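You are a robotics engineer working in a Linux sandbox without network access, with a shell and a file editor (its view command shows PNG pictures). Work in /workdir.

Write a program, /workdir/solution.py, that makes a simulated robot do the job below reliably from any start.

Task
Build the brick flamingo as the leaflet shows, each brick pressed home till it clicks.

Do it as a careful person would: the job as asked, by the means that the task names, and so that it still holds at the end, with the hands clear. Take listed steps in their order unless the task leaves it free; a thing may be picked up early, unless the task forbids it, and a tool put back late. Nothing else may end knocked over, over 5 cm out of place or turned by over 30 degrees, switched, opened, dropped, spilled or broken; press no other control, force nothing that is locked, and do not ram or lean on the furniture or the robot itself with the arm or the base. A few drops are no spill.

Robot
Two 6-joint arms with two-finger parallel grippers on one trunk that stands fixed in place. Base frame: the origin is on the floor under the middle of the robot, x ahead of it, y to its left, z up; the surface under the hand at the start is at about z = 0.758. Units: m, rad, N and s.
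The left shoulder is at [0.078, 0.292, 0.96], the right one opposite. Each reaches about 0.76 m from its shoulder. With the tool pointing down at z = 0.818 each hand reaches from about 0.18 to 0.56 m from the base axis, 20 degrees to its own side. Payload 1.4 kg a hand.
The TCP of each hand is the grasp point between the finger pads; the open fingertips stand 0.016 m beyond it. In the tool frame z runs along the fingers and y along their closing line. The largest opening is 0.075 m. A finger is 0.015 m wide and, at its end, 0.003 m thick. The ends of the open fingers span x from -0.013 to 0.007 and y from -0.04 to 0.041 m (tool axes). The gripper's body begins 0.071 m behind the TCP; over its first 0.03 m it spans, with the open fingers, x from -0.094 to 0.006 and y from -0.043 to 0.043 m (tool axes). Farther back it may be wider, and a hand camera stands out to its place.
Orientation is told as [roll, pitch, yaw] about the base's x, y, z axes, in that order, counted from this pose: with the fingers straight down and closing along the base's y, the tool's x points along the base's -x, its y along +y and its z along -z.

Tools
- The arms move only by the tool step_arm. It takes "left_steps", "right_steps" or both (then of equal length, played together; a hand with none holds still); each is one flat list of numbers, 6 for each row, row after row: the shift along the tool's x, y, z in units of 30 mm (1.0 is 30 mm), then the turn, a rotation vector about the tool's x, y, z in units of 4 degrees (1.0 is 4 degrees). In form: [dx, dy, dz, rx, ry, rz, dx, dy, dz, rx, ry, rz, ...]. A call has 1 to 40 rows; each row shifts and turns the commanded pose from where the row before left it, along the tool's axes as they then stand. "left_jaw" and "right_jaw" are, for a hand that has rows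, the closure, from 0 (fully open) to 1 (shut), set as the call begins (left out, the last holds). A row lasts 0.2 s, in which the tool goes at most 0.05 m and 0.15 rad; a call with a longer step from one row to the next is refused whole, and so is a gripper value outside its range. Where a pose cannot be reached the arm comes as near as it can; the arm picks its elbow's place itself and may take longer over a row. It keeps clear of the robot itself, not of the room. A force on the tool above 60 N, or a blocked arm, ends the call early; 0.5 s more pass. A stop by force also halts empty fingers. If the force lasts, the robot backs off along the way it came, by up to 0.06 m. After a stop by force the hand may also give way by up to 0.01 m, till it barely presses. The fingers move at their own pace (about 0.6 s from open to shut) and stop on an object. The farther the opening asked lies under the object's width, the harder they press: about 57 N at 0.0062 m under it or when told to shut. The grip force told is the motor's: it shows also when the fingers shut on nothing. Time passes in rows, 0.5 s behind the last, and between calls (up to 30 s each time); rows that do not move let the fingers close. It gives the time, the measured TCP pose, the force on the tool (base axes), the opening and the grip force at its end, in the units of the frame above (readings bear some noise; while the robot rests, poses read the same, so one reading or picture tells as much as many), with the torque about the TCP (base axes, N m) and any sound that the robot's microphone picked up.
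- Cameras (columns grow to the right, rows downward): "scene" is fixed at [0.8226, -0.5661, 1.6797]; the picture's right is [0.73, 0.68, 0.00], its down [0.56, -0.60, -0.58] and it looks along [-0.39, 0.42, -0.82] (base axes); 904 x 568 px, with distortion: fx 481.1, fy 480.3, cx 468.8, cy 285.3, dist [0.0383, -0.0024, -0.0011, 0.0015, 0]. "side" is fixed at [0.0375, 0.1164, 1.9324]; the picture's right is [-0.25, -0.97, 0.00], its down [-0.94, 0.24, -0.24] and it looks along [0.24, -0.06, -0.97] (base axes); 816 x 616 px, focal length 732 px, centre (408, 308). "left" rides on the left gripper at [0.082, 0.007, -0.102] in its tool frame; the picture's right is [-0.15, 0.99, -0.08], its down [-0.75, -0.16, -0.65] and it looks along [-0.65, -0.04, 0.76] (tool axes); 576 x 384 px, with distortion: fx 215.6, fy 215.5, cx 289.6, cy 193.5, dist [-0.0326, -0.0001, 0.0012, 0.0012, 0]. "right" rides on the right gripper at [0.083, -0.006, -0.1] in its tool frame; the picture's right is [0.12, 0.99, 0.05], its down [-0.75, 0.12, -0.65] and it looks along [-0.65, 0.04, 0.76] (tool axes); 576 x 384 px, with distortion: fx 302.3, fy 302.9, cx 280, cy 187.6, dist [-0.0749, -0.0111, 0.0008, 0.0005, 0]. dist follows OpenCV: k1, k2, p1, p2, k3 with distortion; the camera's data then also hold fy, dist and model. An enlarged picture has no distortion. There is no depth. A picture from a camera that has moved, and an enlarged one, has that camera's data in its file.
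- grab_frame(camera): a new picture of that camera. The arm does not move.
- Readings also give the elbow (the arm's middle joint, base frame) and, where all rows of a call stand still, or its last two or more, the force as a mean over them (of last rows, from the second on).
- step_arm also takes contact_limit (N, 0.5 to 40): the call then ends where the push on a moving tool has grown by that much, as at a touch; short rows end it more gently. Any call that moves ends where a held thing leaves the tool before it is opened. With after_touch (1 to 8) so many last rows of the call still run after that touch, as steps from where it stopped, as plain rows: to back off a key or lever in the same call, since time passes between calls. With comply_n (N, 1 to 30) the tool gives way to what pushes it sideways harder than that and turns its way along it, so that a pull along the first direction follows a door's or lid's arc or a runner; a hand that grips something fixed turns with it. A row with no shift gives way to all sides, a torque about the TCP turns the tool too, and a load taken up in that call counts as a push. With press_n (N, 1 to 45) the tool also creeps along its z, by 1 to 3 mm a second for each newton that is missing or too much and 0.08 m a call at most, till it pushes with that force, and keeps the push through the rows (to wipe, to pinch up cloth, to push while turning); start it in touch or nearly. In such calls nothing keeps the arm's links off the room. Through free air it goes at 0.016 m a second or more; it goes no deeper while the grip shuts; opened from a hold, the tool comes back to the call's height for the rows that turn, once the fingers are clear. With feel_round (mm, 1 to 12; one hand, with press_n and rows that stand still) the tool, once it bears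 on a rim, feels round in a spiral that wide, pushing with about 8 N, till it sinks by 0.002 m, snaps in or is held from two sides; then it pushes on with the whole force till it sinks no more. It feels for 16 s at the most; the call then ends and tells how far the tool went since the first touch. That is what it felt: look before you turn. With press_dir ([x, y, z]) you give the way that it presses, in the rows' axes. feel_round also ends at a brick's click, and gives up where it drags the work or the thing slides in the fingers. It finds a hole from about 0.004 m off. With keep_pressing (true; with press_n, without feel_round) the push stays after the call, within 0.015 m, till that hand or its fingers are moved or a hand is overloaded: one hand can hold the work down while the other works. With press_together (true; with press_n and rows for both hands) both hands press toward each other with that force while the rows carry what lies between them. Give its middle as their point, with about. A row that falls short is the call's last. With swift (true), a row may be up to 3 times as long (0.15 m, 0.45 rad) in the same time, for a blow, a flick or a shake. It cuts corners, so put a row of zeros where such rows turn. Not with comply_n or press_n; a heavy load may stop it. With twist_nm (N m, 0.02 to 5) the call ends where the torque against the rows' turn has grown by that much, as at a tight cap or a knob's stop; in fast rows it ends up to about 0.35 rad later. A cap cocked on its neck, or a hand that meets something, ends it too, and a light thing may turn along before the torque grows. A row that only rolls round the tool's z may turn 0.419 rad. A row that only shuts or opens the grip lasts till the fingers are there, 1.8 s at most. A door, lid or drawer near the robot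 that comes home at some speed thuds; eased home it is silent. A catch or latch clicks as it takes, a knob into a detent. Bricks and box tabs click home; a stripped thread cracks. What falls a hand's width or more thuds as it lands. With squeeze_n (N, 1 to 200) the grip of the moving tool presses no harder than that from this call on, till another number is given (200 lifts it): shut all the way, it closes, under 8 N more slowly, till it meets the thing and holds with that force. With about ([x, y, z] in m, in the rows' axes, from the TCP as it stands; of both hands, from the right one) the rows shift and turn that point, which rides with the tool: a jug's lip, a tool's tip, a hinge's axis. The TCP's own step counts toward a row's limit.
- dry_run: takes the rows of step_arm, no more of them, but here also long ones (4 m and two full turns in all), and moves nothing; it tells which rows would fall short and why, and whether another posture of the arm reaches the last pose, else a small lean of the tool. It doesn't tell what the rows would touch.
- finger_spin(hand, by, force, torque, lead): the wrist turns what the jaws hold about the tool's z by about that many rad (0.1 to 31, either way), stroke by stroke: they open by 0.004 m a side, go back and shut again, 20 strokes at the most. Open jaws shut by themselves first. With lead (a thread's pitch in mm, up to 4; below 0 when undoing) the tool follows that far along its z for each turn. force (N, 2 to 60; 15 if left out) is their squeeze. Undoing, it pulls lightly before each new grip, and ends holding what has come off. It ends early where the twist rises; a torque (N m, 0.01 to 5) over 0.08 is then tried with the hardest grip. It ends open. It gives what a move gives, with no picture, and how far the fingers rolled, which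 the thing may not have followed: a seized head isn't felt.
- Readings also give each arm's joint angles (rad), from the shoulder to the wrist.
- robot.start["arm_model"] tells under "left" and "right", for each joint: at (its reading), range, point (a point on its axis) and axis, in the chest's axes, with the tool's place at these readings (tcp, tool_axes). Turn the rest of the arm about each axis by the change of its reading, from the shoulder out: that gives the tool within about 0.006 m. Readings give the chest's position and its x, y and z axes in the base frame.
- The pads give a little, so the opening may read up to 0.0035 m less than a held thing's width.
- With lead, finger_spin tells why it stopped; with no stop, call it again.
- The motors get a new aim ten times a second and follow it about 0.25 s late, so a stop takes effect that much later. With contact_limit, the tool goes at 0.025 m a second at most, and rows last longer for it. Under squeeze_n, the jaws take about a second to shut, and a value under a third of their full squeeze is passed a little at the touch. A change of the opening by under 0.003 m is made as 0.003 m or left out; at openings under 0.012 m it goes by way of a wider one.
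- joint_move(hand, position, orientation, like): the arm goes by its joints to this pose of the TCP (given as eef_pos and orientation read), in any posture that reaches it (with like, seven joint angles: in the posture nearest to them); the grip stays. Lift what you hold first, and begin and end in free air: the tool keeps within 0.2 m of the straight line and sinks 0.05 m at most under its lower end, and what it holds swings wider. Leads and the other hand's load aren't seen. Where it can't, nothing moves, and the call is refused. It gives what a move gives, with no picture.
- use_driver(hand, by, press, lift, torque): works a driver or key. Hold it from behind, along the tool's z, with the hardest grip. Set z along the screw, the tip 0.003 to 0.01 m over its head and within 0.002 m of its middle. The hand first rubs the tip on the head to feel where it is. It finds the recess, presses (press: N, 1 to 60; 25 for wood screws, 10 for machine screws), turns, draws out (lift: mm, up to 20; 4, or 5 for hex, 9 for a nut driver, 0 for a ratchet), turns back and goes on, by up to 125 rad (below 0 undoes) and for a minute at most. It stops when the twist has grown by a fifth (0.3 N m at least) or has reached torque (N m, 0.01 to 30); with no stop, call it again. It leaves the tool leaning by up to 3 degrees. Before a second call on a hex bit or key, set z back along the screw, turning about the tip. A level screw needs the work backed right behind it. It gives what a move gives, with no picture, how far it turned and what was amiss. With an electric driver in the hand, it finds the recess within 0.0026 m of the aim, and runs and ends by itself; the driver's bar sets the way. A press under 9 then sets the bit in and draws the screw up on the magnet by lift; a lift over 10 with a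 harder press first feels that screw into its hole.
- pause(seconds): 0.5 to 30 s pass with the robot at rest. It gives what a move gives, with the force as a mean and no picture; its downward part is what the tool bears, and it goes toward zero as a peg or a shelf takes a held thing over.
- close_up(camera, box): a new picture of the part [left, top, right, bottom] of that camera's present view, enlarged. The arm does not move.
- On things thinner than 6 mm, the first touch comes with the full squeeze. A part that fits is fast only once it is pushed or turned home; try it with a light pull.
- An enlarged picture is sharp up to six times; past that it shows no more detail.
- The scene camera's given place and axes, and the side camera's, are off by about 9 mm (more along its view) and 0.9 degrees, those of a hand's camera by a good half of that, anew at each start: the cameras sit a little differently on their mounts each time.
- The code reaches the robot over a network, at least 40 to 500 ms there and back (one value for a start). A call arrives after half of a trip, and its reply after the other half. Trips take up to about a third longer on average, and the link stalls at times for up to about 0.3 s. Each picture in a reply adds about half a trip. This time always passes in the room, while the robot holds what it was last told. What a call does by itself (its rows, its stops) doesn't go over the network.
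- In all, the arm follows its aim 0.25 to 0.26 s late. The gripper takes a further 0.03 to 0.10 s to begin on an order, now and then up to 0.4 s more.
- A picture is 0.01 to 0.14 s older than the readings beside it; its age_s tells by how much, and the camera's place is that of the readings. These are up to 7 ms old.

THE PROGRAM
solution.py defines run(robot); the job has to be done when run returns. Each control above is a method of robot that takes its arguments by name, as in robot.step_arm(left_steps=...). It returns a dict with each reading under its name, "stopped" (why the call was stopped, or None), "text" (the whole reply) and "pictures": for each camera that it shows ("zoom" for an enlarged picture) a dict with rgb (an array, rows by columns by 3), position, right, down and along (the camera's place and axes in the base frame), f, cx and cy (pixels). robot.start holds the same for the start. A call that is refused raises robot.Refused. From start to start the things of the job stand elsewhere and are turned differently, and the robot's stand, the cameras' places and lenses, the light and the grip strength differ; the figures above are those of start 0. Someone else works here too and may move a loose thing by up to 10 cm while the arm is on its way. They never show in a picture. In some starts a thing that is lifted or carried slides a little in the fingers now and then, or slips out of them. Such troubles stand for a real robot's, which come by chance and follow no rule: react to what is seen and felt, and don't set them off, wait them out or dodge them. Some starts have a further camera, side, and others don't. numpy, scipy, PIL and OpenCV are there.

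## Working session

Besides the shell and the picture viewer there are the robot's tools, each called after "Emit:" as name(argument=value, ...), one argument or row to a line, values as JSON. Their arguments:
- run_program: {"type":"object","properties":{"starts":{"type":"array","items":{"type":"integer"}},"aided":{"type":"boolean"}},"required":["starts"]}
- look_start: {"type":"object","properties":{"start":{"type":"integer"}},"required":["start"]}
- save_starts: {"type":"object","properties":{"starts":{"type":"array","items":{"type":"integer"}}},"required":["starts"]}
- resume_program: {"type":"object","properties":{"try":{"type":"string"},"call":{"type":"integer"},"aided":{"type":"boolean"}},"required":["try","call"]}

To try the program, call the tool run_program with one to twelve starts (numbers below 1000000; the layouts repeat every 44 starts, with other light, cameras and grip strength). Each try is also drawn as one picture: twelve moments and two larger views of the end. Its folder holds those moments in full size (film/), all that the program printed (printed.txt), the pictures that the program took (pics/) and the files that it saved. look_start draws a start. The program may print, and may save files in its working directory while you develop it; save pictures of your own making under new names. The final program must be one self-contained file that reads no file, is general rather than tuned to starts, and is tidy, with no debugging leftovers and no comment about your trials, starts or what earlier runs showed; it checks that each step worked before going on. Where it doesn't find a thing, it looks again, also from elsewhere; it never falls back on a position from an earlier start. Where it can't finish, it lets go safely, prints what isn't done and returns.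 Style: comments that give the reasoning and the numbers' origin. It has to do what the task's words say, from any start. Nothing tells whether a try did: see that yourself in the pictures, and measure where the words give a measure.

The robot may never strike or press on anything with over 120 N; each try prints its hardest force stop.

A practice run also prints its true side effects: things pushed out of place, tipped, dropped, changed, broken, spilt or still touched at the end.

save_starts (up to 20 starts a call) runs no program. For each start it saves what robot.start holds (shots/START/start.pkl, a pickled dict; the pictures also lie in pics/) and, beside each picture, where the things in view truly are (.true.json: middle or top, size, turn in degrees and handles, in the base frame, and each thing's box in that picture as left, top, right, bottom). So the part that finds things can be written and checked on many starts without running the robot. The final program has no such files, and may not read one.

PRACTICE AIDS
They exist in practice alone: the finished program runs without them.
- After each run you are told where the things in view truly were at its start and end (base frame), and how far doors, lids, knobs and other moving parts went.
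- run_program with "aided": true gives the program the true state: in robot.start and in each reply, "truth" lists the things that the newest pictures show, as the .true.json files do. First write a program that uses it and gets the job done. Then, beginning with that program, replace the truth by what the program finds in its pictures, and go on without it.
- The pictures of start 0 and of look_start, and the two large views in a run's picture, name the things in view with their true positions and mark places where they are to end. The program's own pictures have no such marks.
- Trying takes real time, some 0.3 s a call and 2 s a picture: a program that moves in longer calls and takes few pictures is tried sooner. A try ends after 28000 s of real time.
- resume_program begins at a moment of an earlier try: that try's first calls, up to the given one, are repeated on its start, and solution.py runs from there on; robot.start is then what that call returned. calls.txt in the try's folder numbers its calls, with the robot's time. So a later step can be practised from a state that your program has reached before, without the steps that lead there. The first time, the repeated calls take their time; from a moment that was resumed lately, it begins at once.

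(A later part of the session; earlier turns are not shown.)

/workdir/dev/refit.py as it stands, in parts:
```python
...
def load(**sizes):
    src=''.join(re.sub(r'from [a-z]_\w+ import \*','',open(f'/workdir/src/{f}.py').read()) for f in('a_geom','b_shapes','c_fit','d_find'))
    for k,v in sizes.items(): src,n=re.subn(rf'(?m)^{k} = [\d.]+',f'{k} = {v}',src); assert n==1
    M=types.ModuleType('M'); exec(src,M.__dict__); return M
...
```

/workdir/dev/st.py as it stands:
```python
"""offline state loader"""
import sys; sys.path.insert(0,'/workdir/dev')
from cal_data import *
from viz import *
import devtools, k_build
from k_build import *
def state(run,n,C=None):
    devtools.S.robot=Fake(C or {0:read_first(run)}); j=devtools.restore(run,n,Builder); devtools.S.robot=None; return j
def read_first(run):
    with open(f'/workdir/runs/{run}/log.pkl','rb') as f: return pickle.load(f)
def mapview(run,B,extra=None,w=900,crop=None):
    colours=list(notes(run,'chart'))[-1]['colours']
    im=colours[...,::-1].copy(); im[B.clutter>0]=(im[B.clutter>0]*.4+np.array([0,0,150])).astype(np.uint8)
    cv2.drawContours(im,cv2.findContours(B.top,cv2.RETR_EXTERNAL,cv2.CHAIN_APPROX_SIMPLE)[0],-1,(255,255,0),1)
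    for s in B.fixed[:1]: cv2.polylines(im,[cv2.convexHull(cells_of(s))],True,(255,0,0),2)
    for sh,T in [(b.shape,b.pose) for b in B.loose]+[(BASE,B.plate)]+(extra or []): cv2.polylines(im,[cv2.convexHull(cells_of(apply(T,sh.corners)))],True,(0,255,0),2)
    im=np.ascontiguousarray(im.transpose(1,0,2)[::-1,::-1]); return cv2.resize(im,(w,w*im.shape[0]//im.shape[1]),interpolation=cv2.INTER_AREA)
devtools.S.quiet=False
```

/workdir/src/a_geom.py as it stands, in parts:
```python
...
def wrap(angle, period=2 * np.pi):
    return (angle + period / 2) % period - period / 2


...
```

View /tmp/a.png

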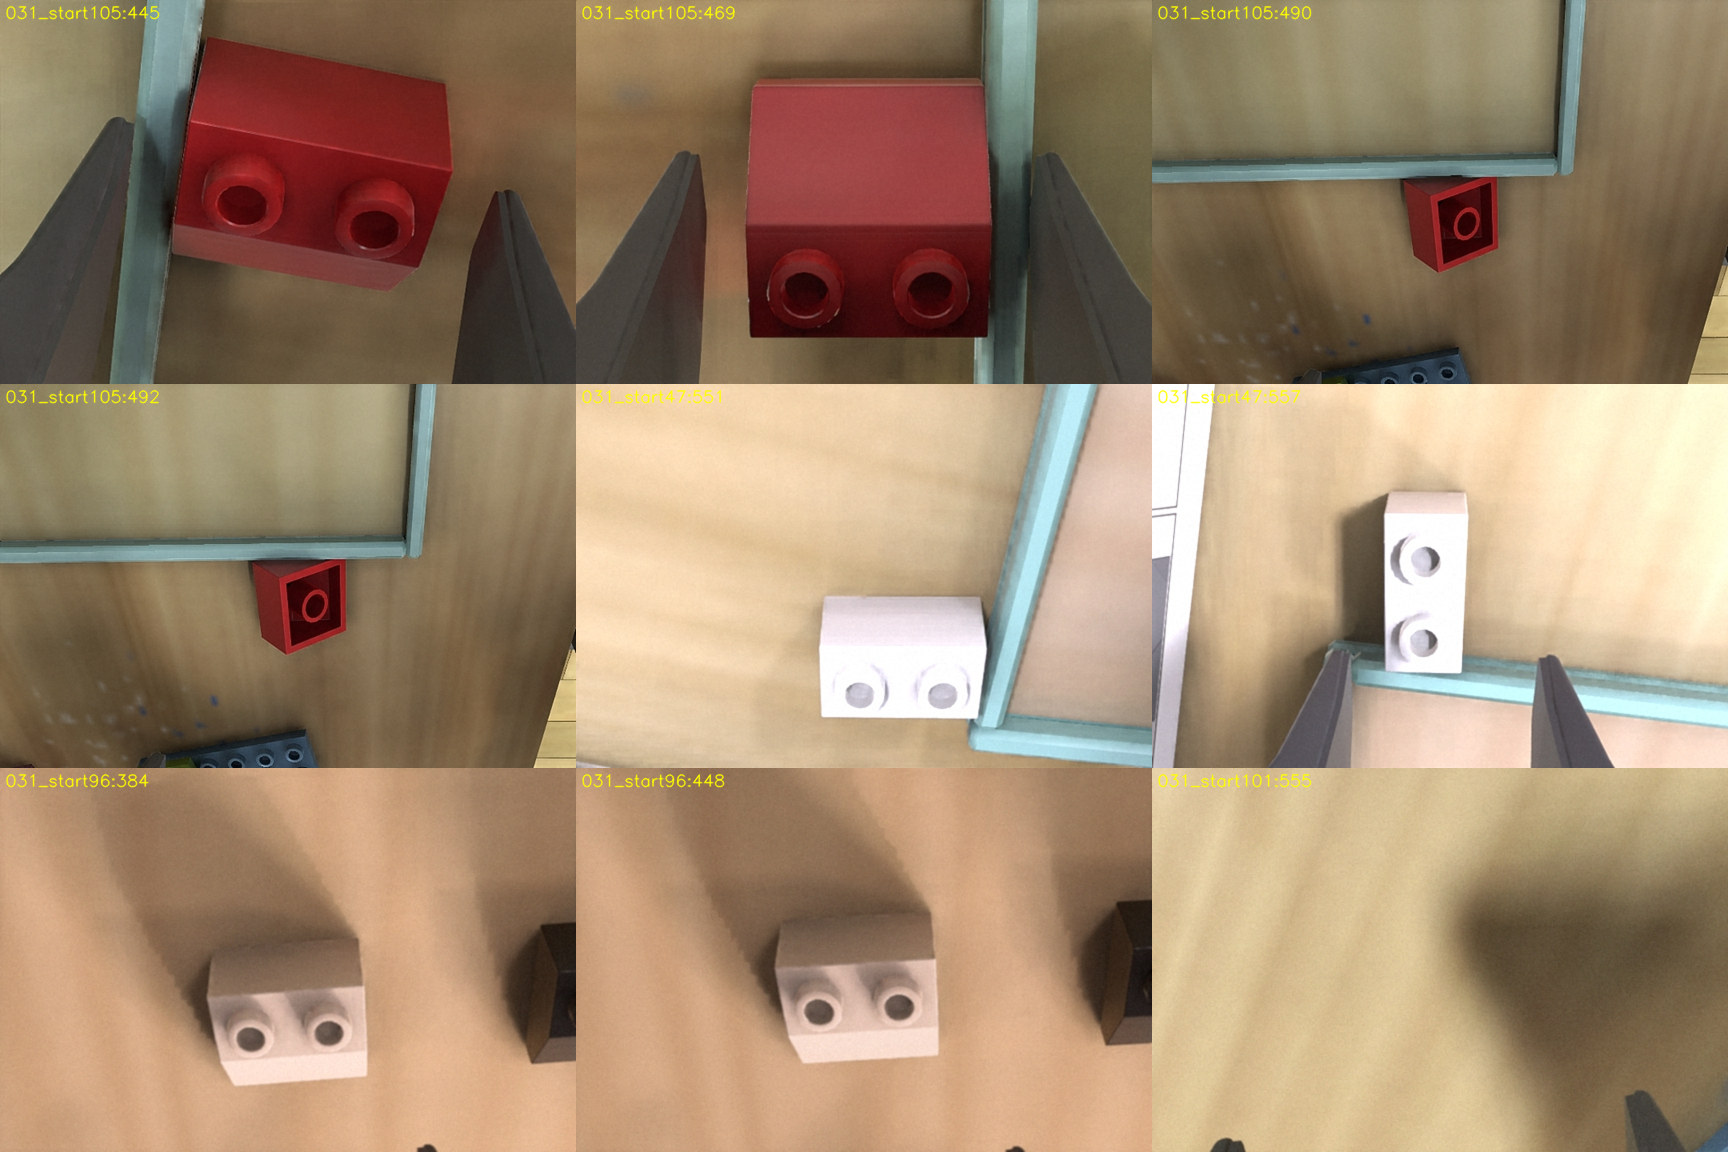

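```bash
cd /workdir && cat src/d_find.py; grep -h "again white" runs/031_start47/out.txt runs/031_start96/out.txt | cut -c1-170
```

```text
from c_fit import *


# ----------------------------------------------------------------------------
# Finding bricks: studs first, then the shape that carries them
# ----------------------------------------------------------------------------

WORK_AREA = np.array([[0.10, -0.80], [0.92, 0.80]])   # the table within the arms' reach
MAP_STEP = 0.6 * MM                                   # pixel size of the view from above

# Hue (degrees), saturation, and logarithm of the brightness against the surroundings:
# as the cameras usually show them, and how much light and colour cast make them vary.
COLOURS = {"pink": [(-19, 0.4, -0.12), (13, 0.08, 0.4)], "red": [(2, 0.79, -0.68), (7, 0.12, 0.4)],
           "orange": [(22, 0.82, -0.45), (6, 0.16, 0.4)], "green": [(75, 0.68, -0.5), (10, 0.13, 0.4)],
           "blue": [(208, 0.45, -0.2), (12, 0.1, 0.4)], "white": [(30, 0.11, 0.08), (90, 0.08, 0.3)],
           "black": [(30, 0.16, -1.45), (90, 0.13, 0.35)]}
FORMS = list({shape.build: shape for shape in SHAPES[1:]}.values())     # one of each, whatever its colour


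def on_level(picture, pixels, height):
    """Where the rays through these pixels meet a level plane."""
    rays = unit(picture.rays(pixels)) @ picture.camera[:3, :3].T
    eye = picture.camera[:3, 3]
    return eye + rays * (height - eye[2]) / np.minimum(rays[..., 2:], -0.3)


def lens(f, centre):
    return np.array([[f, 0, centre[0]], [0, f, centre[1]], [0, 0, 1]])


def from_above(picture, height, area):
    """The picture as its camera would take it when turned straight down, where
    all stud tops at this height are circles of one size. None if it shows
    nothing of the area."""
    seen = on_level(picture, lattice(*[np.linspace(0, n, 5) for n in picture.size]), height)[:, :2]
    low, high = np.maximum(seen.min(0), area[0]), np.minimum(seen.max(0), area[1])
    if (high - low).min() < 2 * PITCH:
        return None
    eye = picture.camera[:3, 3]
    camera = frame(np.diag([1.0, -1.0, -1.0]), eye)
    f, centre = (eye[2] - height) / MAP_STEP, np.array([eye[0] - low[0], high[1] - eye[1]]) / MAP_STEP
    warp = lens(picture.f, picture.centre) @ (inv(picture.camera) @ camera)[:3, :3] @ inv(lens(f, centre))
    source = picture.smooth(0.7) if picture.f > 1.5 * f else picture.rgb
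    rgb = cv2.warpPerspective(source, warp, tuple(((high - low) / MAP_STEP).astype(int)),
                              flags=cv2.INTER_LINEAR | cv2.WARP_INVERSE_MAP)
    return Picture(rgb, f, centre, camera)


def find_studs(view):
    """Middles and strengths of the double rings that hollow studs show from
    above; the middles as x + iy, in pixels from the point under the camera."""
    y, x = np.mgrid[-11:12, -11:12]
    radius, angle = np.hypot(x, y), np.arctan2(y, x)
    rings = sum(np.exp(-0.5 * ((radius - r / MAP_STEP) / 0.7) ** 2) / r
                for r in (STUD_RADIUS - STUD_BEVEL, HOLE_RADIUS - STUD_BEVEL))
    field = view.directions(0)
    match = sum(cv2.filter2D(field[..., k], -1, rings / rings.sum() * wave(2 * angle))
                for k, wave in enumerate((np.cos, np.sin)))
    rows, columns = np.nonzero((match > 0.33) & (match == cv2.dilate(match, np.ones((21, 21)))))
    return (np.c_[columns, rows] - view.centre) @ [1, -1j], match[rows, columns]


def stud_grids(studs, strength):
    """Groups of studs that stand on one square grid, each as {cell: stud's index}."""
    pitch = PITCH / MAP_STEP
    pairs = np.argwhere(np.triu(np.abs(np.abs(studs[:, None] - studs) / pitch - 1) < 0.17))
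    taken = set()
    for i, j in sorted(pairs, key=lambda pair: -strength[pair].min()):
        if i in taken or j in taken:
            continue
        grid, queue, step = {0j: i, 1 + 0j: j}, [0j, 1 + 0j], studs[j] - studs[i]
        for cell in queue:
            for way in (1, 1j, -1, -1j):
                here = studs[grid[cell]]
                ahead = here - studs[grid[cell - way]] if cell - way in grid else step * way
                miss = np.abs(studs - here - ahead)
                if cell + way not in grid and miss.min() < 0.17 * pitch and miss.argmin() not in grid.values():
                    grid[cell + way] = miss.argmin()
                    queue.append(cell + way)
        if len(grid) > 2:
            taken.update(grid.values())
        yield grid


def kind_of(form, outline, pose):
    """Of the bricks with this form, the one whose colour lies inside the outline; or None."""
    picture, pixels = outline.picture, outline.draw(pose)[0]
    rim = pixels[~outline.on_stud]
    inside, around = (sample(picture.rgb, [rim + share * (rim.mean(0) - rim) for share in shares])
                      for shares in ((0.1, 0.2, 0.35), (-0.3, -0.6)))
    # A face that mirrors a lamp looks pale, so only the darker half counts.
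    rgb, around = np.median(inside[inside.sum(2) <= np.median(inside.sum(2))], 0), np.median(around, (0, 1))
    hue, saturation, _ = cv2.cvtColor(rgb[None, None] / 255, cv2.COLOR_RGB2HSV)[0, 0]
    values = np.array([wrap(hue - 60, 360) + 60, saturation, np.log((rgb.mean() + 1) / (around.mean() + 1))])
    odd = {name: np.square((values - usual) / spread).sum() for name, (usual, spread) in COLOURS.items()}
    kind = min((kind for kind in SHAPES if kind.build == form.build), key=lambda kind: odd[kind.colour])
    return kind if odd[kind.colour] < min(*odd.values(), 17) + 8 else None


def placements(grid, studs, strength, view, forms):
    """The (shape, frame in the room) pairs that would explain a grid of studs."""
    options = []
    for shape in forms:
        own = shape.studs.centres @ [1, 1j]
        cells = np.round((own - own[0]) / PITCH)
        for way in (1, 1j, -1, -1j)[:4 // shape.symmetry]:
            for origin in {seen - cell * way for seen in grid for cell in cells}:
                pairs = [(k, grid[at]) for k, at in enumerate(origin + cells * way) if at in grid]
                if len(pairs) >= 2:
                    mine, theirs = np.array(pairs).T
                    support = strength[theirs].sum() - 0.3 * len(pairs) - 0.1 * (len(own) - len(pairs))
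                    options.append((support, shape, own[mine], studs[theirs]))
    options.sort(key=lambda option: -option[0])
    for support, shape, own, seen in options[:8]:
        if support > options[0][0] - 0.3:
            # The grid's apparent size tells how far below the camera it lies.
            gain, origin = np.linalg.lstsq(np.vander(own, 2), seen, rcond=None)[0]
            middle = origin / abs(gain)
            place = view.camera[:3, 3] + [middle.real, middle.imag, -view.f / abs(gain) - shape.studs.top]
            yield shape, shift(*place) @ turn(EZ * np.angle(gain))


class Sighting:
    """A brick as one picture shows it; its shape is None where the picture doesn't bear it out."""

    def __init__(self, picture, form, guess):
        pose = inv(picture.camera) @ guess
        trust = belief(15 * MM, np.array([6, 6, 10]) * DEG)
        self.fit = fit = Fit(picture, [(form, np.eye(4))], pose, prior=(pose, trust))
        self.pose, self.evidence = picture.camera @ fit.pose, fit.evidence
        self.score = min(fit.outline.score(fit.pose, part) for part in (fit.outline.on_stud, ~fit.outline.on_stud))
        # Seen edge-on, any long line would pass for a row of studs.
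        steep = unit(inv(fit.pose)[:3, 3] - form.height * EZ)[2] > np.sin(24 * DEG)
        good = self.score > 0.5 and steep and fit.outline.share > 0.45
        self.shape = kind_of(form, fit.outline, fit.pose) if good else None


def at_height(picture, guess, height):
    """The guess moved along its line of sight to this height; None if that is far.
    From afar a grid's size says little; the table's height says more."""
    eye = picture.camera[:3, 3]
    ray = guess[:3, 3] - eye
    if abs(height - guess[2, 3]) < 0.12 * abs(ray[2]) and unit(ray)[2] < -0.4:
        return frame(guess[:3, :3], eye + ray * (height - eye[2]) / ray[2])
    return None


def recognise(picture, table, area=WORK_AREA):
    """All bricks that lie studs up in a picture, best first."""
    view = from_above(picture, table + 22 * MM, area)
    if view is None:
        return []
    studs, strength = find_studs(view)
    found = []
    for grid in stud_grids(studs, strength):
        ranked = []
        for shape, guess in placements(grid, studs, strength, view, FORMS if len(grid) <= 16 else []):
            guess = at_height(picture, guess, np.clip(guess[2, 3], table - 8 * MM, table + 12 * MM))
            if guess is not None:
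                pose = inv(picture.camera) @ guess
                score, pose = Outline(picture, [(shape, np.eye(4))], pose, most=400).slide(pose, 1 * MM, 1.5)
                ranked.append((score, shape, picture.camera @ pose))
        ranked.sort(key=lambda option: -option[0])
        tried = [Sighting(picture, shape, guess) for score, shape, guess in ranked[:4]
                 if score > max(0.2, 0.6 * ranked[0][0])]
        found += sorted((sighting for sighting in tried if sighting.shape), key=lambda sighting: sighting.evidence)[-1:]
    return sorted(found, key=lambda sighting: -sighting.evidence)


def locate(picture, parts, guess, radius, screens=(), trust=None):
    """Fit a group of bricks that lies within radius of a guessed frame in the room."""
    pose = inv(picture.camera) @ guess
    step = max(2.0, radius * picture.f / pose[2, 3] / 12)
    pose = Outline(picture, parts, pose, screens, most=700).slide(pose, radius, step)[1]
    prior = None if trust is None else (pose, trust)
    rough = Fit(picture, parts, pose, screens, prior, blur=max(3.0, 1.2 * MM * picture.f / pose[2, 3]))
    return Fit(picture, parts, rough.pose, screens, prior, blur=1.5)


def locate_brick(picture, shape, guess, radius):
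    """One stud off, most edges of a long brick still match; so those places are tried, too."""
    parts = [(shape, np.eye(4))]
    fit, most = locate(picture, parts, guess, radius), (shape.build[0] - 1) // 2
    others = [Fit(picture, parts, fit.pose @ shift(studs * PITCH)) for studs in range(-most, most + 1) if studs]
    return max([fit] + [other for other in others if other.score > fit.score], key=lambda option: option.evidence)


def locate_level(picture, parts, guess, radius, screens=()):
    """The same for the model. Held level at first, it can't tip till one layer passes for the next."""
    level = locate(picture, parts, guess, radius, screens, belief(10 * MM, np.array([0.1, 0.1, 5]) * DEG))
    return Fit(picture, parts, level.pose, screens, blur=1.5)


def best_fit(fits, enough):
    """The first of the fits that scores well enough, or else the best."""
    tried = []
    for fit in fits:
        tried.append(fit)
        if fit.score > enough:
            break
    return max(tried, key=lambda fit: fit.score)


def recognise_build(picture, table, parts, like, screens=()):
    """The fit of the base plate and the parts on it, wherever in the picture; or None."""
    view = from_above(picture, table + BASE.studs.top, WORK_AREA)
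    if view is None:
        return None
    studs, strength = find_studs(view)
    guesses = [at_height(picture, guess, np.clip(guess[2, 3], table - 30 * MM, table + 30 * MM))
               for grid in stud_grids(studs, strength) if len(grid) > 12
               for _, guess in placements(grid, studs, strength, view, [BASE])]
    fits = [locate(picture, parts, nearest_turn(BASE, guess, like) @ way, 2 * MM, screens)
            for guess in guesses if guess is not None for way in BASE.turns[:1 + (len(parts) > 2)]]
    fits.append(locate(picture, parts, like, 10 * MM, screens))
    # One stud off, most studs still match; the plate's rim does not.
    rims = [fit.outline.score(fit.pose, ~fit.outline.on_stud) for fit in fits]
    trace("   build", [(fit.score, rim) for fit, rim in zip(fits, rims)])  # DEV
    good = [(fit.score + rim, fit) for fit, rim in zip(fits, rims) if min(fit.score, rim) > 0.62]
    return max(good, key=lambda option: option[0])[1] if good else None
#292    again white slope 0.466 False [-3.66 5.39 7.02] 0.534 () 100
#302    again white slope 0.609 True [-0.65 4.24 5.44] 0.804 ((white slope 91.7)) 92
#312    again white slope 0.698 True [-2.91 -2.34 2.44] 1.54 () 116
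#318    again white slope 0.712 True [1.51 5.01 3.20] 1.49 ((white slope 135)) 135
#328    again white slope 0.0352 False [15 -5.68 -18] 9.59 ((white slope 144)) -91.2
#330    again white slope 0.697 True [-0.70 3.39 2.89] 0.179 ((white slope 135)) 135
#344    again white slope 0.449 False [-0.41 0.89 -0.44] 0.598 () 68.7
#551    again white 1x2 brick 0.387 False [-0.41 6.53 6.55] 2.14 () 66.5
#557    again white 1x2 brick 0.403 False [4.89 -4.97 -0.83] 0.939 () 71.8
#369    again white slope 0.913 True [0.89 0.54 1.02] 0.47 () 127
#384    again white slope 0.71 False [-0.73 2.71 -0.12] 0.549 ((black slope 107)) 107
#442    again white 1x2 brick 0.842 True [0.00 1.37 1.32] 1.16 ((white 1x2 brick 97.5)) 97.5
#448    again white slope 0.715 False [0.16 -3.20 -0.74] 0.456 ((black slope 111)) 111
#506    again white 1x2 brick 0.829 True [0.26 -0.70 -0.52] 1.23 ((white 1x2 brick 96.7)) 96.7
#512    again white slope 0.797 True [1.52 -1.94 0.77] 0.804 ((white slope 105)) 105
#528    again white slope 0.71 False [-0.28 1.87 -0.27] 0.546 ((black slope 116)) 116
#588    again white 1x2 brick 0.826 True [-0.27 -0.20 0.42] 1.18 ((white 1x2 brick 97)) 97
#594    again white slope 0.786 False [1.62 0.19 -0.49] 0.413 ((black slope 122)) 122
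#654    again white 1x2 brick 0.82 True [-0.18 -0.04 -0.10] 1.06 ((white 1x2 brick 96.6)) 96.5
#660    again white slope 0.819 True [1.16 -2.37 0.25] 0.748 ((white slope 110)) 110
#677    again white slope 0.782 False [-1.54 1.98 0.28] 0.861 ((black slope 118)) 118
#737    again white 1x2 brick 0.818 True [-0.38 0.71 -0.82] 1.49 ((white 1x2 brick 97.1)) 97.1
#743    again white slope 0.711 False [0.23 -2.01 0.00] 0.868 ((black slope 113)) 113
#803    again white 1x2 brick 0.837 True [-0.18 -0.34 0.53] 1.17 ((white 1x2 brick 98.3)) 98.3
#809    again white slope 0.767 True [1.41 -1.32 0.65] 1.24 ((white slope 101)) 101
#826    again white slope 0.818 True [1.00 -0.43 0.44] 0.411 ((white slope 125)) 124
#1105    again white 1x2 brick 0.85 True [1.04 -1.27 0.67] 0.348 ((white 1x2 brick 101)) 101
```

```bash
cd /workdir && cat src/c_fit.py; cat dev/colour_data.py; cat /tmp/col.py
```

```text
from b_shapes import *


# ----------------------------------------------------------------------------
# Pictures, and fitting shapes to their edges
# ----------------------------------------------------------------------------

def told_frame(data):
    """A camera's frame as its data give it: x right, y down, z along the view."""
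    axes = np.array([data["right"], data["down"], data["along"]], float).T
    return frame(Rotation.from_matrix(axes).as_matrix(), data["position"])


def picture_from(data, camera=None, screens=()):
    centre = data["cx"] - 0.5, data["cy"] - 0.5        # counted from the first pixel's middle
    return Picture(data["rgb"], data["f"], centre, told_frame(data) if camera is None else camera, screens)


class Picture:
    """An undistorted picture."""

    def __init__(self, rgb, f, centre, camera, screens=()):
        self.rgb = np.asarray(rgb, np.float32)
        self.size = np.array(self.rgb.shape[1::-1])
        self.f, self.centre = f, np.asarray(centre, float)
        self.camera = camera                  # best known frame of the camera in the room
        self.screens = list(screens)          # (solid, frame in the camera) of what rides in front
        self.cache = {}

    def project(self, points):
        return points[..., :2] / np.maximum(points[..., 2:], 1e-3) * self.f + self.centre

    def rays(self, pixels):
        xy = (np.asarray(pixels, float) - self.centre) / self.f
        return np.concatenate([xy, np.ones_like(xy[..., :1])], -1)

    def inside(self, pixels, margin=2):
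        return ((pixels >= margin) & (pixels <= self.size - 1 - margin)).all(-1)

    def smooth(self, sigma):
        if sigma not in self.cache:
            self.cache[sigma] = cv2.GaussianBlur(self.rgb, (0, 0), sigma)
        return self.cache[sigma]

    def faint(self, brightness):
        """The colour change per pixel at which an edge begins to count."""
        return 1.2 + 0.012 * brightness

    def directions(self, spread):
        """Edge direction at each pixel as (cos, sin) of twice its angle, so that
        light-to-dark equals dark-to-light; near zero where there is no edge."""
        key = ("directions", spread)
        if key not in self.cache:
            image = self.smooth(0.8)
            gx, gy = (cv2.Scharr(image, -1, *d, scale=1 / 32) for d in ((1, 0), (0, 1)))
            xx, yy, xy = (gx * gx).sum(2), (gy * gy).sum(2), (gx * gy).sum(2)
            power = xx + yy
            scale = 0.6 * power + 0.4 * cv2.GaussianBlur(power, (0, 0), 1.5)
            scale += (1.5 * self.faint(image.mean(2))) ** 2
            field = np.dstack([(xx - yy) / scale, 2 * xy / scale])
            self.cache[key] = cv2.GaussianBlur(field, (0, 0), spread) if spread else field
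        return self.cache[key]


def sample(image, pixels):
    """Image values at an (n, m, 2) array of pixel positions."""
    return cv2.remap(image, np.asarray(pixels, np.float32), None, cv2.INTER_LINEAR,
                     borderMode=cv2.BORDER_REPLICATE)


class Outline:
    """The visible edges of a rigid group of bricks.

    parts: (shape, frame in the group) pairs; pose: the group in the camera
    frame; screens: (solid, frame in the camera) pairs that may stand in front.
    """

    def __init__(self, picture, parts, pose, screens=(), most=2500):
        self.picture = picture
        eye, found = inv(pose)[:3, 3], []
        for index, (shape, T) in enumerate(parts):
            points, tangents, on_stud = shape.edges(apply(inv(T), eye))
            found.append((apply(T, points), tangents @ T[:3, :3].T, on_stud,
                          np.full(len(points), index)))
        points, tangents, on_stud, part = (np.concatenate(column) for column in zip(*found))
        keep = np.flatnonzero(picture.inside(picture.project(apply(pose, points))))
        others = [(solid, inv(pose) @ T) for solid, T in [*screens, *picture.screens]]
        for solid, T in others + (list(parts) if len(parts) > 1 else []):
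            keep = keep[~solid.hides(apply(inv(T), points[keep]), apply(inv(T), eye))]
        self.share = len(keep) / max(len(points), 1)
        if len(keep) > most:
            keep = keep[np.linspace(0, len(keep) - 1, most).astype(int)]
        self.points, self.tangents = points[keep], tangents[keep]
        self.on_stud, self.part = on_stud[keep], part[keep]

    def __len__(self):
        return len(self.points)

    def draw(self, pose):
        """Pixels, edge normals, and weights that discount foreshortened edges."""
        X, t = apply(pose, self.points), self.tangents @ pose[:3, :3].T
        along = t[:, :2] - X[:, :2] / X[:, 2:] * t[:, 2:]
        weight = np.minimum(np.linalg.norm(along, axis=1), 1)
        return self.picture.project(X), unit(along)[:, ::-1] * [1, -1], weight

    def agreement(self, pose, offsets=((0, 0),), spread=0):
        """How well each point's edge direction matches the picture's, from -1
        to 1, for each pixel offset; and the points' weights."""
        pixels, normals, weight = self.draw(pose)
        field = sample(self.picture.directions(spread), pixels[:, None] + np.asarray(offsets))
        nx, ny = normals[:, :1], normals[:, 1:]
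        return field[..., 0] * (nx * nx - ny * ny) + field[..., 1] * 2 * nx * ny, weight

    def score(self, pose, chosen=slice(None)):
        """Mean agreement: about 0 by chance, above 0.4 for a good fit."""
        if len(self.points[chosen]) < 10:
            return 0.0
        match, weight = self.agreement(pose)
        return float(weight[chosen] @ match[chosen, 0] / weight[chosen].sum())

    def slide(self, pose, radius, step=2.0):
        """The best (score, pose) among shifts across the view within radius (m)."""
        if len(self) < 10:
            return 0.0, pose
        middle = apply(pose, self.points.mean(0))
        reach = max(radius * self.picture.f / middle[2], step)
        grid = np.arange(-int(reach / step), int(reach / step) + 1) * step
        offsets = np.stack(np.meshgrid(grid, grid), -1).reshape(-1, 2)
        offsets = offsets[np.hypot(*offsets.T) <= reach + step / 2]
        match, weight = self.agreement(pose, offsets, step / 2)
        scores = weight @ match / weight.sum()
        best = int(scores.argmax())
        return float(scores[best]), shift(*offsets[best] * middle[2] / self.picture.f) @ pose

    def nearby_edges(self, pixels, normals, reach):
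        """Offsets along each normal at which the picture has an edge, with
        their strengths between 0 and 1."""
        steps = np.arange(-reach - 2, reach + 3, dtype=float)
        line = pixels[:, None] + steps[:, None] * normals[:, None]
        side = normals[:, None, ::-1] * [1.2, -1.2]
        image = self.picture.smooth(0.7)
        left, middle, right = (sample(image, line + k * side) for k in (-1, 0, 1))
        profile = (left + middle + right) / 3
        slope = np.linalg.norm(profile[:, 2:] - profile[:, :-2], axis=2) / 2
        before, here, after = slope[:, :-2], slope[:, 1:-1], slope[:, 2:]
        crosswise = np.linalg.norm(right - left, axis=2)[:, 2:-2] / 2.4
        faint = self.picture.faint(profile[:, 2:-2].mean(2))
        strength = here ** 2 / (here ** 2 + 3 * crosswise ** 2 + (1.5 * faint) ** 2)
        strength *= ((here > before) & (here >= after)) * strength
        strength *= np.sqrt(here / (here.max(1, keepdims=True) + 1e-6))
        fraction = (before - after) / (2 * np.minimum(before - 2 * here + after, -1e-6))
        return steps[2:-2] + np.clip(fraction, -0.5, 0.5), strength


def belief(*spreads):
    """Information matrix for standard deviations of a frame's six freedoms."""
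    return np.diag(1 / np.square(np.hstack([np.broadcast_to(s, 3) for s in spreads])))


class Fit:
    """Refines the pose of a group of bricks until its edges lie on the picture's.

    prior is a (pose, information) pair in the group's own axes. Each round
    looks for edges near the drawn ones and narrows how far they may be off.
    """

    def __init__(self, picture, parts, pose, screens=(), prior=None, blur=3.0):
        expected, trust = prior or (pose, belief(20 * MM, 10 * DEG))
        self.pose, self.outline = pose, Outline(picture, parts, pose, screens)
        for count, width in enumerate(np.geomspace(blur, 0.7, 5)):
            if count == 3:
                self.outline = Outline(picture, parts, self.pose, screens)
            if len(self.outline) < 20:
                break
            self.improve(width, expected, trust)
        self.score = self.outline.score(self.pose)
        # Summed over the edges, so that a whole brick beats a part of itself.
        self.evidence = (self.score - 0.4) * len(self.outline)

    def improve(self, width, expected, trust):
        outline = self.outline
        pixels, normals, weight = outline.draw(self.pose)
        offsets, strength = outline.nearby_edges(pixels, normals, int(2 * width + 2))
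        X = apply(self.pose, outline.points)
        push = np.c_[normals, -(normals * X[:, :2]).sum(1) / X[:, 2]] * outline.picture.f / X[:, 2:]
        push = push @ self.pose[:3, :3]
        J = np.c_[push, np.cross(outline.points, push)]
        # Neighbouring points share their errors (bevels, shadows), so each
        # counts as if it were uncertain by a pixel plus 0.3 mm.
        weight = weight / (1 + width ** 2 / 2 + (0.3 * MM * outline.picture.f / X[:, 2]) ** 2)
        to_prior, step = to_twist(inv(self.pose) @ expected), np.zeros(6)
        for _ in range(6):
            chance = strength * np.exp(-0.5 * ((offsets - (J @ step)[:, None]) / width) ** 2)
            chance /= chance.sum(1, keepdims=True) + 0.15
            information = J.T @ (J * (weight * chance.sum(1))[:, None])
            pull = J.T @ (weight * (chance * offsets).sum(1))
            step = np.linalg.solve(information + trust, pull + trust @ to_prior)
        self.pose = self.pose @ from_twist(step)
import sys,re,glob,pickle; sys.path.insert(0,'/workdir/dev')
from st import *
import d_find, shots
devtools.S.quiet=True
lay={}
for s in shots.starts(): lay.setdefault(s%44,s)
d_find.kind_of=lambda form,o,p: form
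data=[]
for d in sorted(sum((glob.glob(f'/workdir/runs/{a}*') for a in sys.argv[1:]),[])):
    run=d.split('/')[-1]; C=calls(run); tr=truth(lay[int(run.split('start')[1])%44]); txt=open(d+'/out.txt').read()
    ns=sorted({int(n) for n in re.findall(r'#(\d+) +(?:again|new) ',txt)})
    states=[k['n'] for k in notes(run,'state')]; j=state(run,states[1],C); arms={a.hand:a for a in j.arms}
    for n in ns:
        name,k,r=C[n]
        if name!='close_up' or k['camera'] not in arms: continue
        a=arms[k['camera']]; m=n-1
        while C[m][0]=='close_up': m-=1
        a.note(C[m][2]); a.robot.n=n; pic=a.look(np.zeros((1,3)))
        for s in recognise(pic,j.bench.table):
            c=[(norm((T-s.pose)[:2,3]),sh.name) for sh,T in tr if sh.build==s.shape.build]
            if c and min(c)[0]<.02:
                o=s.fit.outline; px=o.draw(s.fit.pose)[0]; rim=px[~o.on_stud]
                if not pic.inside(rim).all(): continue
                data.append(dict(run=run,n=n,name=min(c)[1],inner=sample(pic.rgb,[rim+t*(rim.mean(0)-rim) for t in (.1,.2,.35)]).reshape(-1,3),
                    outer=sample(pic.rgb,[rim+t*(rim.mean(0)-rim) for t in (-.3,-.6)]).reshape(-1,3),studs=sample(pic.rgb,[px[o.on_stud]]).reshape(-1,3)))
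    print(run,len(data),flush=True)
pickle.dump(data,open('/tmp/colours.pkl','wb'))
import sys,pickle; sys.path.insert(0,'/workdir/dev')
from st import *
D=pickle.load(open('/tmp/colours.pkl','rb'))
def feat(rgb,around):
    h,s,_=cv2.cvtColor(np.float32(rgb)[None,None]/255,cv2.COLOR_RGB2HSV)[0,0]
    return [wrap(h-60,360)+60,s,np.log((rgb.mean()+1)/(around.mean()+1))]
def dark(x,q): b=x.sum(1); return np.median(x[b<=np.quantile(b,q)],0)
M={'all':lambda d:np.median(d['inner'],0),'dark.5':lambda d:dark(d['inner'],.5),'dark.3':lambda d:dark(d['inner'],.3),'studs':lambda d:np.median(d['studs'],0),'both':lambda d:np.median(np.vstack([d['inner'][::3],d['studs']]),0)}
for k,f in M.items():
    print(k)
    for c in COLOURS:
        F=np.array([feat(f(d),np.median(d['outer'],0)) for d in D if d['name'].startswith(c)])
        if len(F): print('  ',c.ljust(7),str(len(F)).ljust(4),*[np.percentile(F[:,i],[0,2,50,98,100]).round(2 if i else 0) for i in range(3)])
import collections
cnt=collections.Counter()
for d in D:
    v=np.array(feat(dark(d['inner'],.5),np.median(d['outer'],0))); form=[s for s in SHAPES if s.name==d['name']][0]
    odd = {name: np.square((v - usual) / spread).sum() for name, (usual, spread) in COLOURS.items()}
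    kind = min((kind for kind in SHAPES if kind.build == form.build), key=lambda kind: odd[kind.colour])
    got=kind if odd[kind.colour] < min(*odd.values(), 17) + 8 else None
    if got is not form: print(d['run'],d['n'],form.name,got and got.name,v)
```

```bash
cd /workdir && cp /tmp/colours.pkl /tmp/colours_old.pkl && du -sh runs/031_start101 && mv runs/031_start101 runs/x31_start101 && time python3 dev/colour_data.py 030 031 2>&1 | tail -3; mv runs/x31_start101 runs/031_start101; df -h /workdir | tail -1
```

```text
2.0G	runs/031_start101
031_start96 795
031_start97 829
031_start99 865
/dev/vda        252G   18G   64G  23% /
real	1m34.740s
user	1m22.056s
sys	0m2.192s
```

```bash
cd /workdir && cat src/g_bench.py
```

```text
from f_calib import *


# ----------------------------------------------------------------------------
# What stands on the table, and the room that a hand needs
# ----------------------------------------------------------------------------

CELL = 1.25 * MM                # of the maps of the work area
MAP_SIZE = np.round((WORK_AREA[1] - WORK_AREA[0]) / CELL).astype(int)
CLUTTER_HEIGHT = 15 * MM        # tray rims, pencils and the like
# Room taken by the gripper's rack and motor (tool axes), from its data sheet and pictures.
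GRIPPER_BODY = Convex(lattice([-0.11, 0.014], [-0.075, 0.075], [-0.3, -0.04]))


def cells_of(points):
    return np.rint((points[..., :2] - WORK_AREA[0]) / CELL).astype(np.int32)


def read_map(chart, points):
    cells = np.clip(cells_of(points), 0, MAP_SIZE - 1)
    return chart[cells[..., 1], cells[..., 0]]


def blank_map(value=0, kind=np.uint8):
    return np.full(MAP_SIZE[::-1], value, kind)


def paint(chart, corners, value, margin=0.0):
    hull = cv2.convexHull(cells_of(corners))
    cv2.fillConvexPoly(chart, hull, value)
    if margin:
        cv2.polylines(chart, [hull], True, value, int(2 * margin / CELL))
    return chart


def tidied(mask, cracks, specks):
    """The mask without the cracks, and then the specks, under so many cells wide."""
    closed = cv2.morphologyEx(mask, cv2.MORPH_CLOSE, np.ones((cracks, cracks)))
    return cv2.morphologyEx(closed, cv2.MORPH_OPEN, np.ones((specks, specks)))


def on_long_lines(mask, unknown):
    """The cells on straight runs of 0.2 m that lie mostly in the mask and otherwise in the unknown."""
    found, half = blank_map(), int(0.1 / CELL)
    for angle in np.arange(0, 180, 2) * DEG:
        end = np.rint(half * np.array([np.cos(angle), np.sin(angle)])).astype(int)
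        line = cv2.line(np.zeros((2 * half + 1,) * 2, np.uint8), half - end, half + end, 1)
        middles = cv2.erode(mask | unknown, line) & (cv2.filter2D(mask, cv2.CV_32F, line / line.sum()) > 0.5)
        found |= cv2.dilate(middles, line)
    return found


def distance_map(taken):
    return cv2.distanceTransform(np.uint8(taken == 0), cv2.DIST_L2, 5) * CELL


def clearance(relief, poses, points):
    """For each pose, how high the lowest of the points stays over what lies under it."""
    placed = apply(poses, points)
    return (placed[..., 2] - read_map(relief, placed)).min(-1)


def hidden(relief, eyes, target):
    """For each eye, whether something higher than a brick stands between it and the target."""
    sight = np.linspace(target, eyes, 40)
    behind = np.maximum(sight[..., 2], target[2] + 35 * MM) < read_map(relief, sight)
    return (behind | (near_trunk(sight) > 0.4)).any(0)


def clear_part(arm, picture):
    """A mask of the pixels at which a hand's camera sees past the hand."""
    pixels = lattice(*[np.arange(2, n, 4) for n in picture.size[::-1]])[:, ::-1]
    ahead = apply(arm.mount, picture.rays(pixels))
    clear = picture.inside(pixels, 4)
    for solid in (Jaws(arm.gap), GRIPPER_BODY):
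        clear &= ~solid.hides(ahead, arm.mount[:3, 3])
    return cv2.resize(cv2.erode(np.uint8(clear).reshape(len(range(2, picture.size[1], 4)), -1), np.ones((5, 5))),
                      tuple(picture.size))


def find_leaflet(views, table):
    """The leaflet as a staircase of boxes. It is an A3 sheet that leans back on
    a stand, and it is where the pictures are paler inside such a rim than outside."""
    half, height, slope = 0.21, 0.297, 65 * DEG

    def rim(inset):
        points = np.vstack([lattice([inset, height - inset], np.linspace(-0.18, 0.18, 8), [0]),
                            lattice(np.linspace(0.03, 0.26, 6), [inset - half, half - inset], [0])])
        return np.float32(apply(spin(EY, -slope), points))

    def contrast(stands):
        total = 0
        for picture, clear in views:
            pale = np.log(10 + cv2.morphologyEx(picture.smooth(0.8).min(2), cv2.MORPH_CLOSE, np.ones((5, 5))))
            inner, outer = (picture.project(apply(np.float32(inv(picture.camera) @ stands), rim(inset)))
                            for inset in (12 * MM, -12 * MM))
            total += (np.clip(sample(pale, inner) - sample(pale, outer), -0.25, 0.25)
                      * sample(clear, inner) * sample(clear, outer)).sum(1)
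        return total

    stands = np.array([shift(*place) for place in lattice(np.arange(0.44, 0.8, 0.01), np.arange(-0.3, 0.3, 0.012), [table])])
    rows = [stands @ spin(EZ, yaw * DEG) for yaw in range(-30, 31, 3)]
    scores = np.array([contrast(row) for row in rows])
    stand = np.vstack(rows)[scores.argmax()]
    trace("leaflet", stand[:2, 3] / MM, yaw_of(stand) / DEG, scores.max(), scores[:, np.linalg.norm(stands[:, :3, 3] - stand[:3, 3], axis=1) > 0.05].max())  # DEV
    return [apply(stand, lattice([(top - 0.02) / np.tan(slope), 0.25], [-half - 0.01, half + 0.01], [top]))
            for top in np.arange(0.02, 0.29, 0.02)]


class Brick:
    def __init__(self, shape, pose):
        self.shape, self.pose = shape, pose


class Bench:
    """What is known about the table."""

    def __init__(self):
        self.table = 0.758                     # the robot's data give it to a centimetre
        self.plate = None
        self.built = FLAMINGO[:1]
        self.loose = []
        self.tried = []                        # tool poses that have not got the present step done
        self.clutter = blank_map()
        self.eyes, self.seen_from = [], blank_map()     # the camera place behind each mapped cell
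        self.top = blank_map(1)                # where there surely is table underneath
        # Till the table is surveyed, the hands stay high and near the robot.
        self.fixed = [lattice([0, 1], [-1, 1], [self.table + 0.09]), lattice([0.58, 1], [-1, 1], [self.table + 0.35])]

    def relief(self, without=(), margin=0.0, parts=None, plate=None):
        """A map of the heights of everything known."""
        plate = self.plate if plate is None else plate
        things = [(brick.shape, brick.pose) for brick in self.loose if brick not in without]
        if plate is not None:
            things += [(shape, plate @ slot) for shape, slot in (self.built if parts is None else parts)]
        solids = self.fixed + [solid for shape, T in things for solid in shape.solids(T)]
        chart = blank_map(self.table, np.float32)
        for corners in sorted(solids, key=lambda corners: corners[:, 2].max()):
            paint(chart, corners, float(corners[:, 2].max()), margin)
        return chart

    def chart(self, views):
        """Map the leaflet and the low clutter from wide pictures, each with its clear part."""
        places = lattice(*[np.arange(n) for n in MAP_SIZE[::-1]])[:, ::-1] * CELL + WORK_AREA[0]
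        places = np.float32(np.c_[places, np.full(len(places), self.table + 6 * MM)]).reshape(*MAP_SIZE[::-1], 3)
        nearest = blank_map(9, np.float32)
        colours = np.zeros(places.shape, np.float32)  # DEV
        for picture, clear in views:
            ahead = apply(np.float32(inv(picture.camera)), places)
            pixels, distance = picture.project(ahead), np.linalg.norm(ahead, axis=2)
            better = (distance < nearest) & (sample(clear, pixels) > 0)
            rgb = sample(picture.smooth(0.8), pixels) + 10
            # Wood grain and shadows change the brightness; things change the hue, too.
            tint = np.log(rgb / rgb.mean(2, keepdims=True)) + 0.15 * np.log(rgb)
            edges = cv2.morphologyEx(tint, cv2.MORPH_GRADIENT, np.ones((5, 5))).max(2) > 0.085
            nearest[better], self.clutter[better], self.seen_from[better] = distance[better], edges[better], len(self.eyes)
            colours[better] = rgb[better]  # DEV
            self.eyes.append(picture.camera[:3, 3])
        self.fixed = find_leaflet(views, self.table)
        keep("chart", colours=np.uint8(np.clip(colours - 10, 0, 255)))  # DEV

    def take_stock(self):
        """Bricks and plate will move, so they come off the clutter map. The
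        table is convex, so it lies under everything between them."""
        things, covered = [(brick.shape, brick.pose) for brick in self.loose] + [(BASE, self.plate)], blank_map()
        for shape, T in things:
            eye, corners = self.eyes[read_map(self.seen_from, T[:3, 3])], np.vstack(shape.solids(T))
            shadow = eye + (corners - eye) * (self.table + 6 * MM - eye[2]) / (corners[:, 2:] - eye[2])
            paint(covered, shadow, 1, 9 * MM)
        rest = tidied(self.clutter & ~covered, 5, 7)
        # A tray's rim runs on where it passes a brick.
        self.clutter = rest | tidied(self.clutter, 5, 3) & on_long_lines(rest, covered)
        paint(self.clutter, apply(self.plate, BASE.corners), 0)
        _, labels, boxes, _ = cv2.connectedComponentsWithStats(self.clutter)
        self.clutter[(boxes[:, 2:4].max(1) * CELL < 18 * MM)[labels]] = 0       # dabs of paint
        self.top = paint(blank_map(), np.vstack([apply(T, shape.sole) for shape, T in things]), 1)

    def free_room(self, relief):
        """A map of the distance to the nearest thing or the table's known end."""
        return distance_map((relief > self.table + MM) | (self.clutter > 0)
                            | (distance_map(self.top) > 10 * MM))
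```

```bash
cd /workdir && cat > dev/col.py <<'E'
import sys,pickle; sys.path.insert(0,'/workdir/dev')
from st import *
D=pickle.load(open('/tmp/colours.pkl','rb'))+pickle.load(open('/tmp/colours_old.pkl','rb'))
def hs(rgb):
    h,s,_=cv2.cvtColor(np.float32(rgb)[None,None]/255,cv2.COLOR_RGB2HSV)[0,0]; return [wrap(h-60,360)+60,s]
def dark(x,q=.5): b=x.sum(1); return np.median(x[b<=np.quantile(b,q)],0)
L=lambda a,d:np.log((a+1)/(np.median(d['outer'],0).mean()+1))
M={'dark':lambda d:L(dark(d['inner']).mean(),d),'median':lambda d:L(np.median(d['inner'],0).mean(),d),'mean':lambda d:L(d['inner'].mean(),d),
 'studs':lambda d:L(np.median(d['studs'],0).mean(),d),'studmean':lambda d:L(d['studs'].mean(),d),'dark+stud':lambda d:L((d['studs'].mean()+dark(d['inner']).mean())/2,d),
 'absdark':lambda d:np.log(dark(d['inner']).mean()),'abs d+s':lambda d:np.log((d['studs'].mean()+dark(d['inner']).mean())/2),
 'half':lambda d:np.log((d['studs'].mean()+dark(d['inner']).mean())/2)-.5*np.log(np.median(d['outer'],0).mean())}
if __name__=='__main__':
  for k,f in M.items():
    F={c:np.array([f(d) for d in D if d['name'].startswith(c)]) for c in ('white','black')}
    print(k.ljust(10),*[(c,len(v),np.percentile(v,[0,2,50,98,100]).round(2).tolist()) for c,v in F.items()], round((F['white'].mean()-F['black'].mean())/(F['white'].std()+F['black'].std()),2))
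E
python3 dev/col.py
```

```text
dark       ('white', 235, [-0.52, -0.28, 0.15, 0.47, 0.87]) ('black', 100, [-1.79, -1.7, -1.35, -0.93, -0.81]) 3.94
median     ('white', 235, [-0.13, -0.04, 0.28, 0.6, 1.21]) ('black', 100, [-1.6, -1.52, -1.15, -0.4, 0.27]) 3.01
mean       ('white', 235, [-0.09, -0.02, 0.27, 0.55, 1.2]) ('black', 100, [-1.56, -1.48, -1.11, -0.49, 0.17]) 3.38
studs      ('white', 235, [-0.27, -0.02, 0.29, 0.51, 1.09]) ('black', 100, [-1.96, -1.9, -1.5, -1.15, -0.88]) 5.5
studmean   ('white', 235, [-0.08, 0.01, 0.27, 0.51, 1.16]) ('black', 100, [-1.88, -1.79, -1.44, -1.05, -0.8]) 5.29
dark+stud  ('white', 235, [-0.22, -0.09, 0.22, 0.47, 1.02]) ('black', 100, [-1.71, -1.7, -1.39, -1.0, -0.81]) 5.02
absdark    ('white', 235, [4.34, 4.5, 5.03, 5.41, 5.49]) ('black', 100, [2.61, 2.85, 3.43, 3.91, 3.97]) 3.09
abs d+s    ('white', 235, [4.51, 4.66, 5.09, 5.44, 5.48]) ('black', 100, [2.71, 2.92, 3.37, 3.86, 3.95]) 3.78
half       ('white', 235, [2.27, 2.35, 2.66, 2.87, 2.91]) ('black', 100, [0.48, 0.64, 0.98, 1.28, 1.47]) 5.4
```

```bash
cd /workdir && cat > /tmp/col2.py <<'E'
import sys; sys.path.insert(0,'/workdir/dev')
from col import *
G={'dark':lambda d:dark(d['inner']),'studs':lambda d:np.median(d['studs'],0),'avg':lambda d:(np.median(d['studs'],0)+dark(d['inner']))/2}
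for k,g in G.items():
    print(k); F={c:np.array([hs(g(d))+[L(g(d).mean(),d)] for d in D if d['name'].startswith(c)]) for c in COLOURS if c!='blue'}
    for c,v in F.items(): print('  ',c.ljust(7),len(v),v.mean(0).round(2),v.std(0).round(2),v.min(0).round(2),v.max(0).round(2))
E
python3 /tmp/col2.py
```

```text
dark
   pink    701 [-19.17   0.42  -0.06] [10.32  0.05  0.17] [-53.2    0.21  -0.77] [13.42  0.63  0.77]
   red     119 [ 1.31  0.81 -0.59] [7.59 0.09 0.17] [-11.12   0.26  -1.06] [43.82  0.99 -0.15]
   orange  457 [22.37  0.86 -0.4 ] [4.9  0.09 0.17] [ 8.76  0.49 -0.96] [34.69  1.    0.63]
   green   130 [74.64  0.73 -0.49] [5.14 0.06 0.14] [62.95  0.56 -0.93] [86.88  0.87 -0.22]
   white   235 [20.18  0.13  0.15] [56.38  0.07  0.18] [-115.33    0.01   -0.52] [225.62   0.32   0.87]
   black   100 [23.52  0.14 -1.35] [106.48   0.09   0.2 ] [-117.53    0.02   -1.79] [238.5    0.43  -0.81]
studs
   pink    701 [-24.67   0.41   0.07] [10.09  0.05  0.15] [-55.49   0.16  -0.69] [-0.28  0.54  0.91]
   red     119 [ 0.23  0.82 -0.62] [6.19 0.1  0.18] [-11.65   0.02  -1.46] [13.21  0.98 -0.25]
   orange  457 [21.8   0.84 -0.27] [4.5  0.08 0.16] [ 7.49  0.5  -0.68] [31.38  0.98  0.91]
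   green   130 [75.61  0.72 -0.38] [4.77 0.06 0.1 ] [63.14  0.56 -0.62] [86.58  0.84 -0.14]
   white   235 [21.88  0.08  0.28] [90.78  0.06  0.13] [-119.09    0.     -0.27] [239.67   0.26   1.09]
   black   100 [14.3   0.11 -1.51] [111.95   0.07   0.19] [-120.      0.01   -1.96] [239.9    0.32  -0.88]
avg
   pink    701 [-22.08   0.42   0.01] [9.8  0.05 0.15] [-52.62   0.19  -0.73] [2.64 0.55 0.85]
   red     119 [ 0.92  0.82 -0.61] [7.34 0.09 0.16] [-10.88   0.17  -1.24] [41.82  0.99 -0.23]
   orange  457 [22.08  0.85 -0.33] [4.64 0.08 0.16] [ 8.06  0.52 -0.72] [32.65  0.99  0.78]
   green   130 [75.17  0.72 -0.43] [4.88 0.06 0.11] [63.2   0.56 -0.71] [86.72  0.85 -0.2 ]
   white   235 [17.17  0.1   0.22] [66.22  0.06  0.14] [-118.22    0.     -0.29] [234.47   0.28   0.99]
   black   100 [15.23  0.12 -1.42] [102.3    0.08   0.18] [-118.79    0.01   -1.79] [237.92   0.36  -0.84]
```

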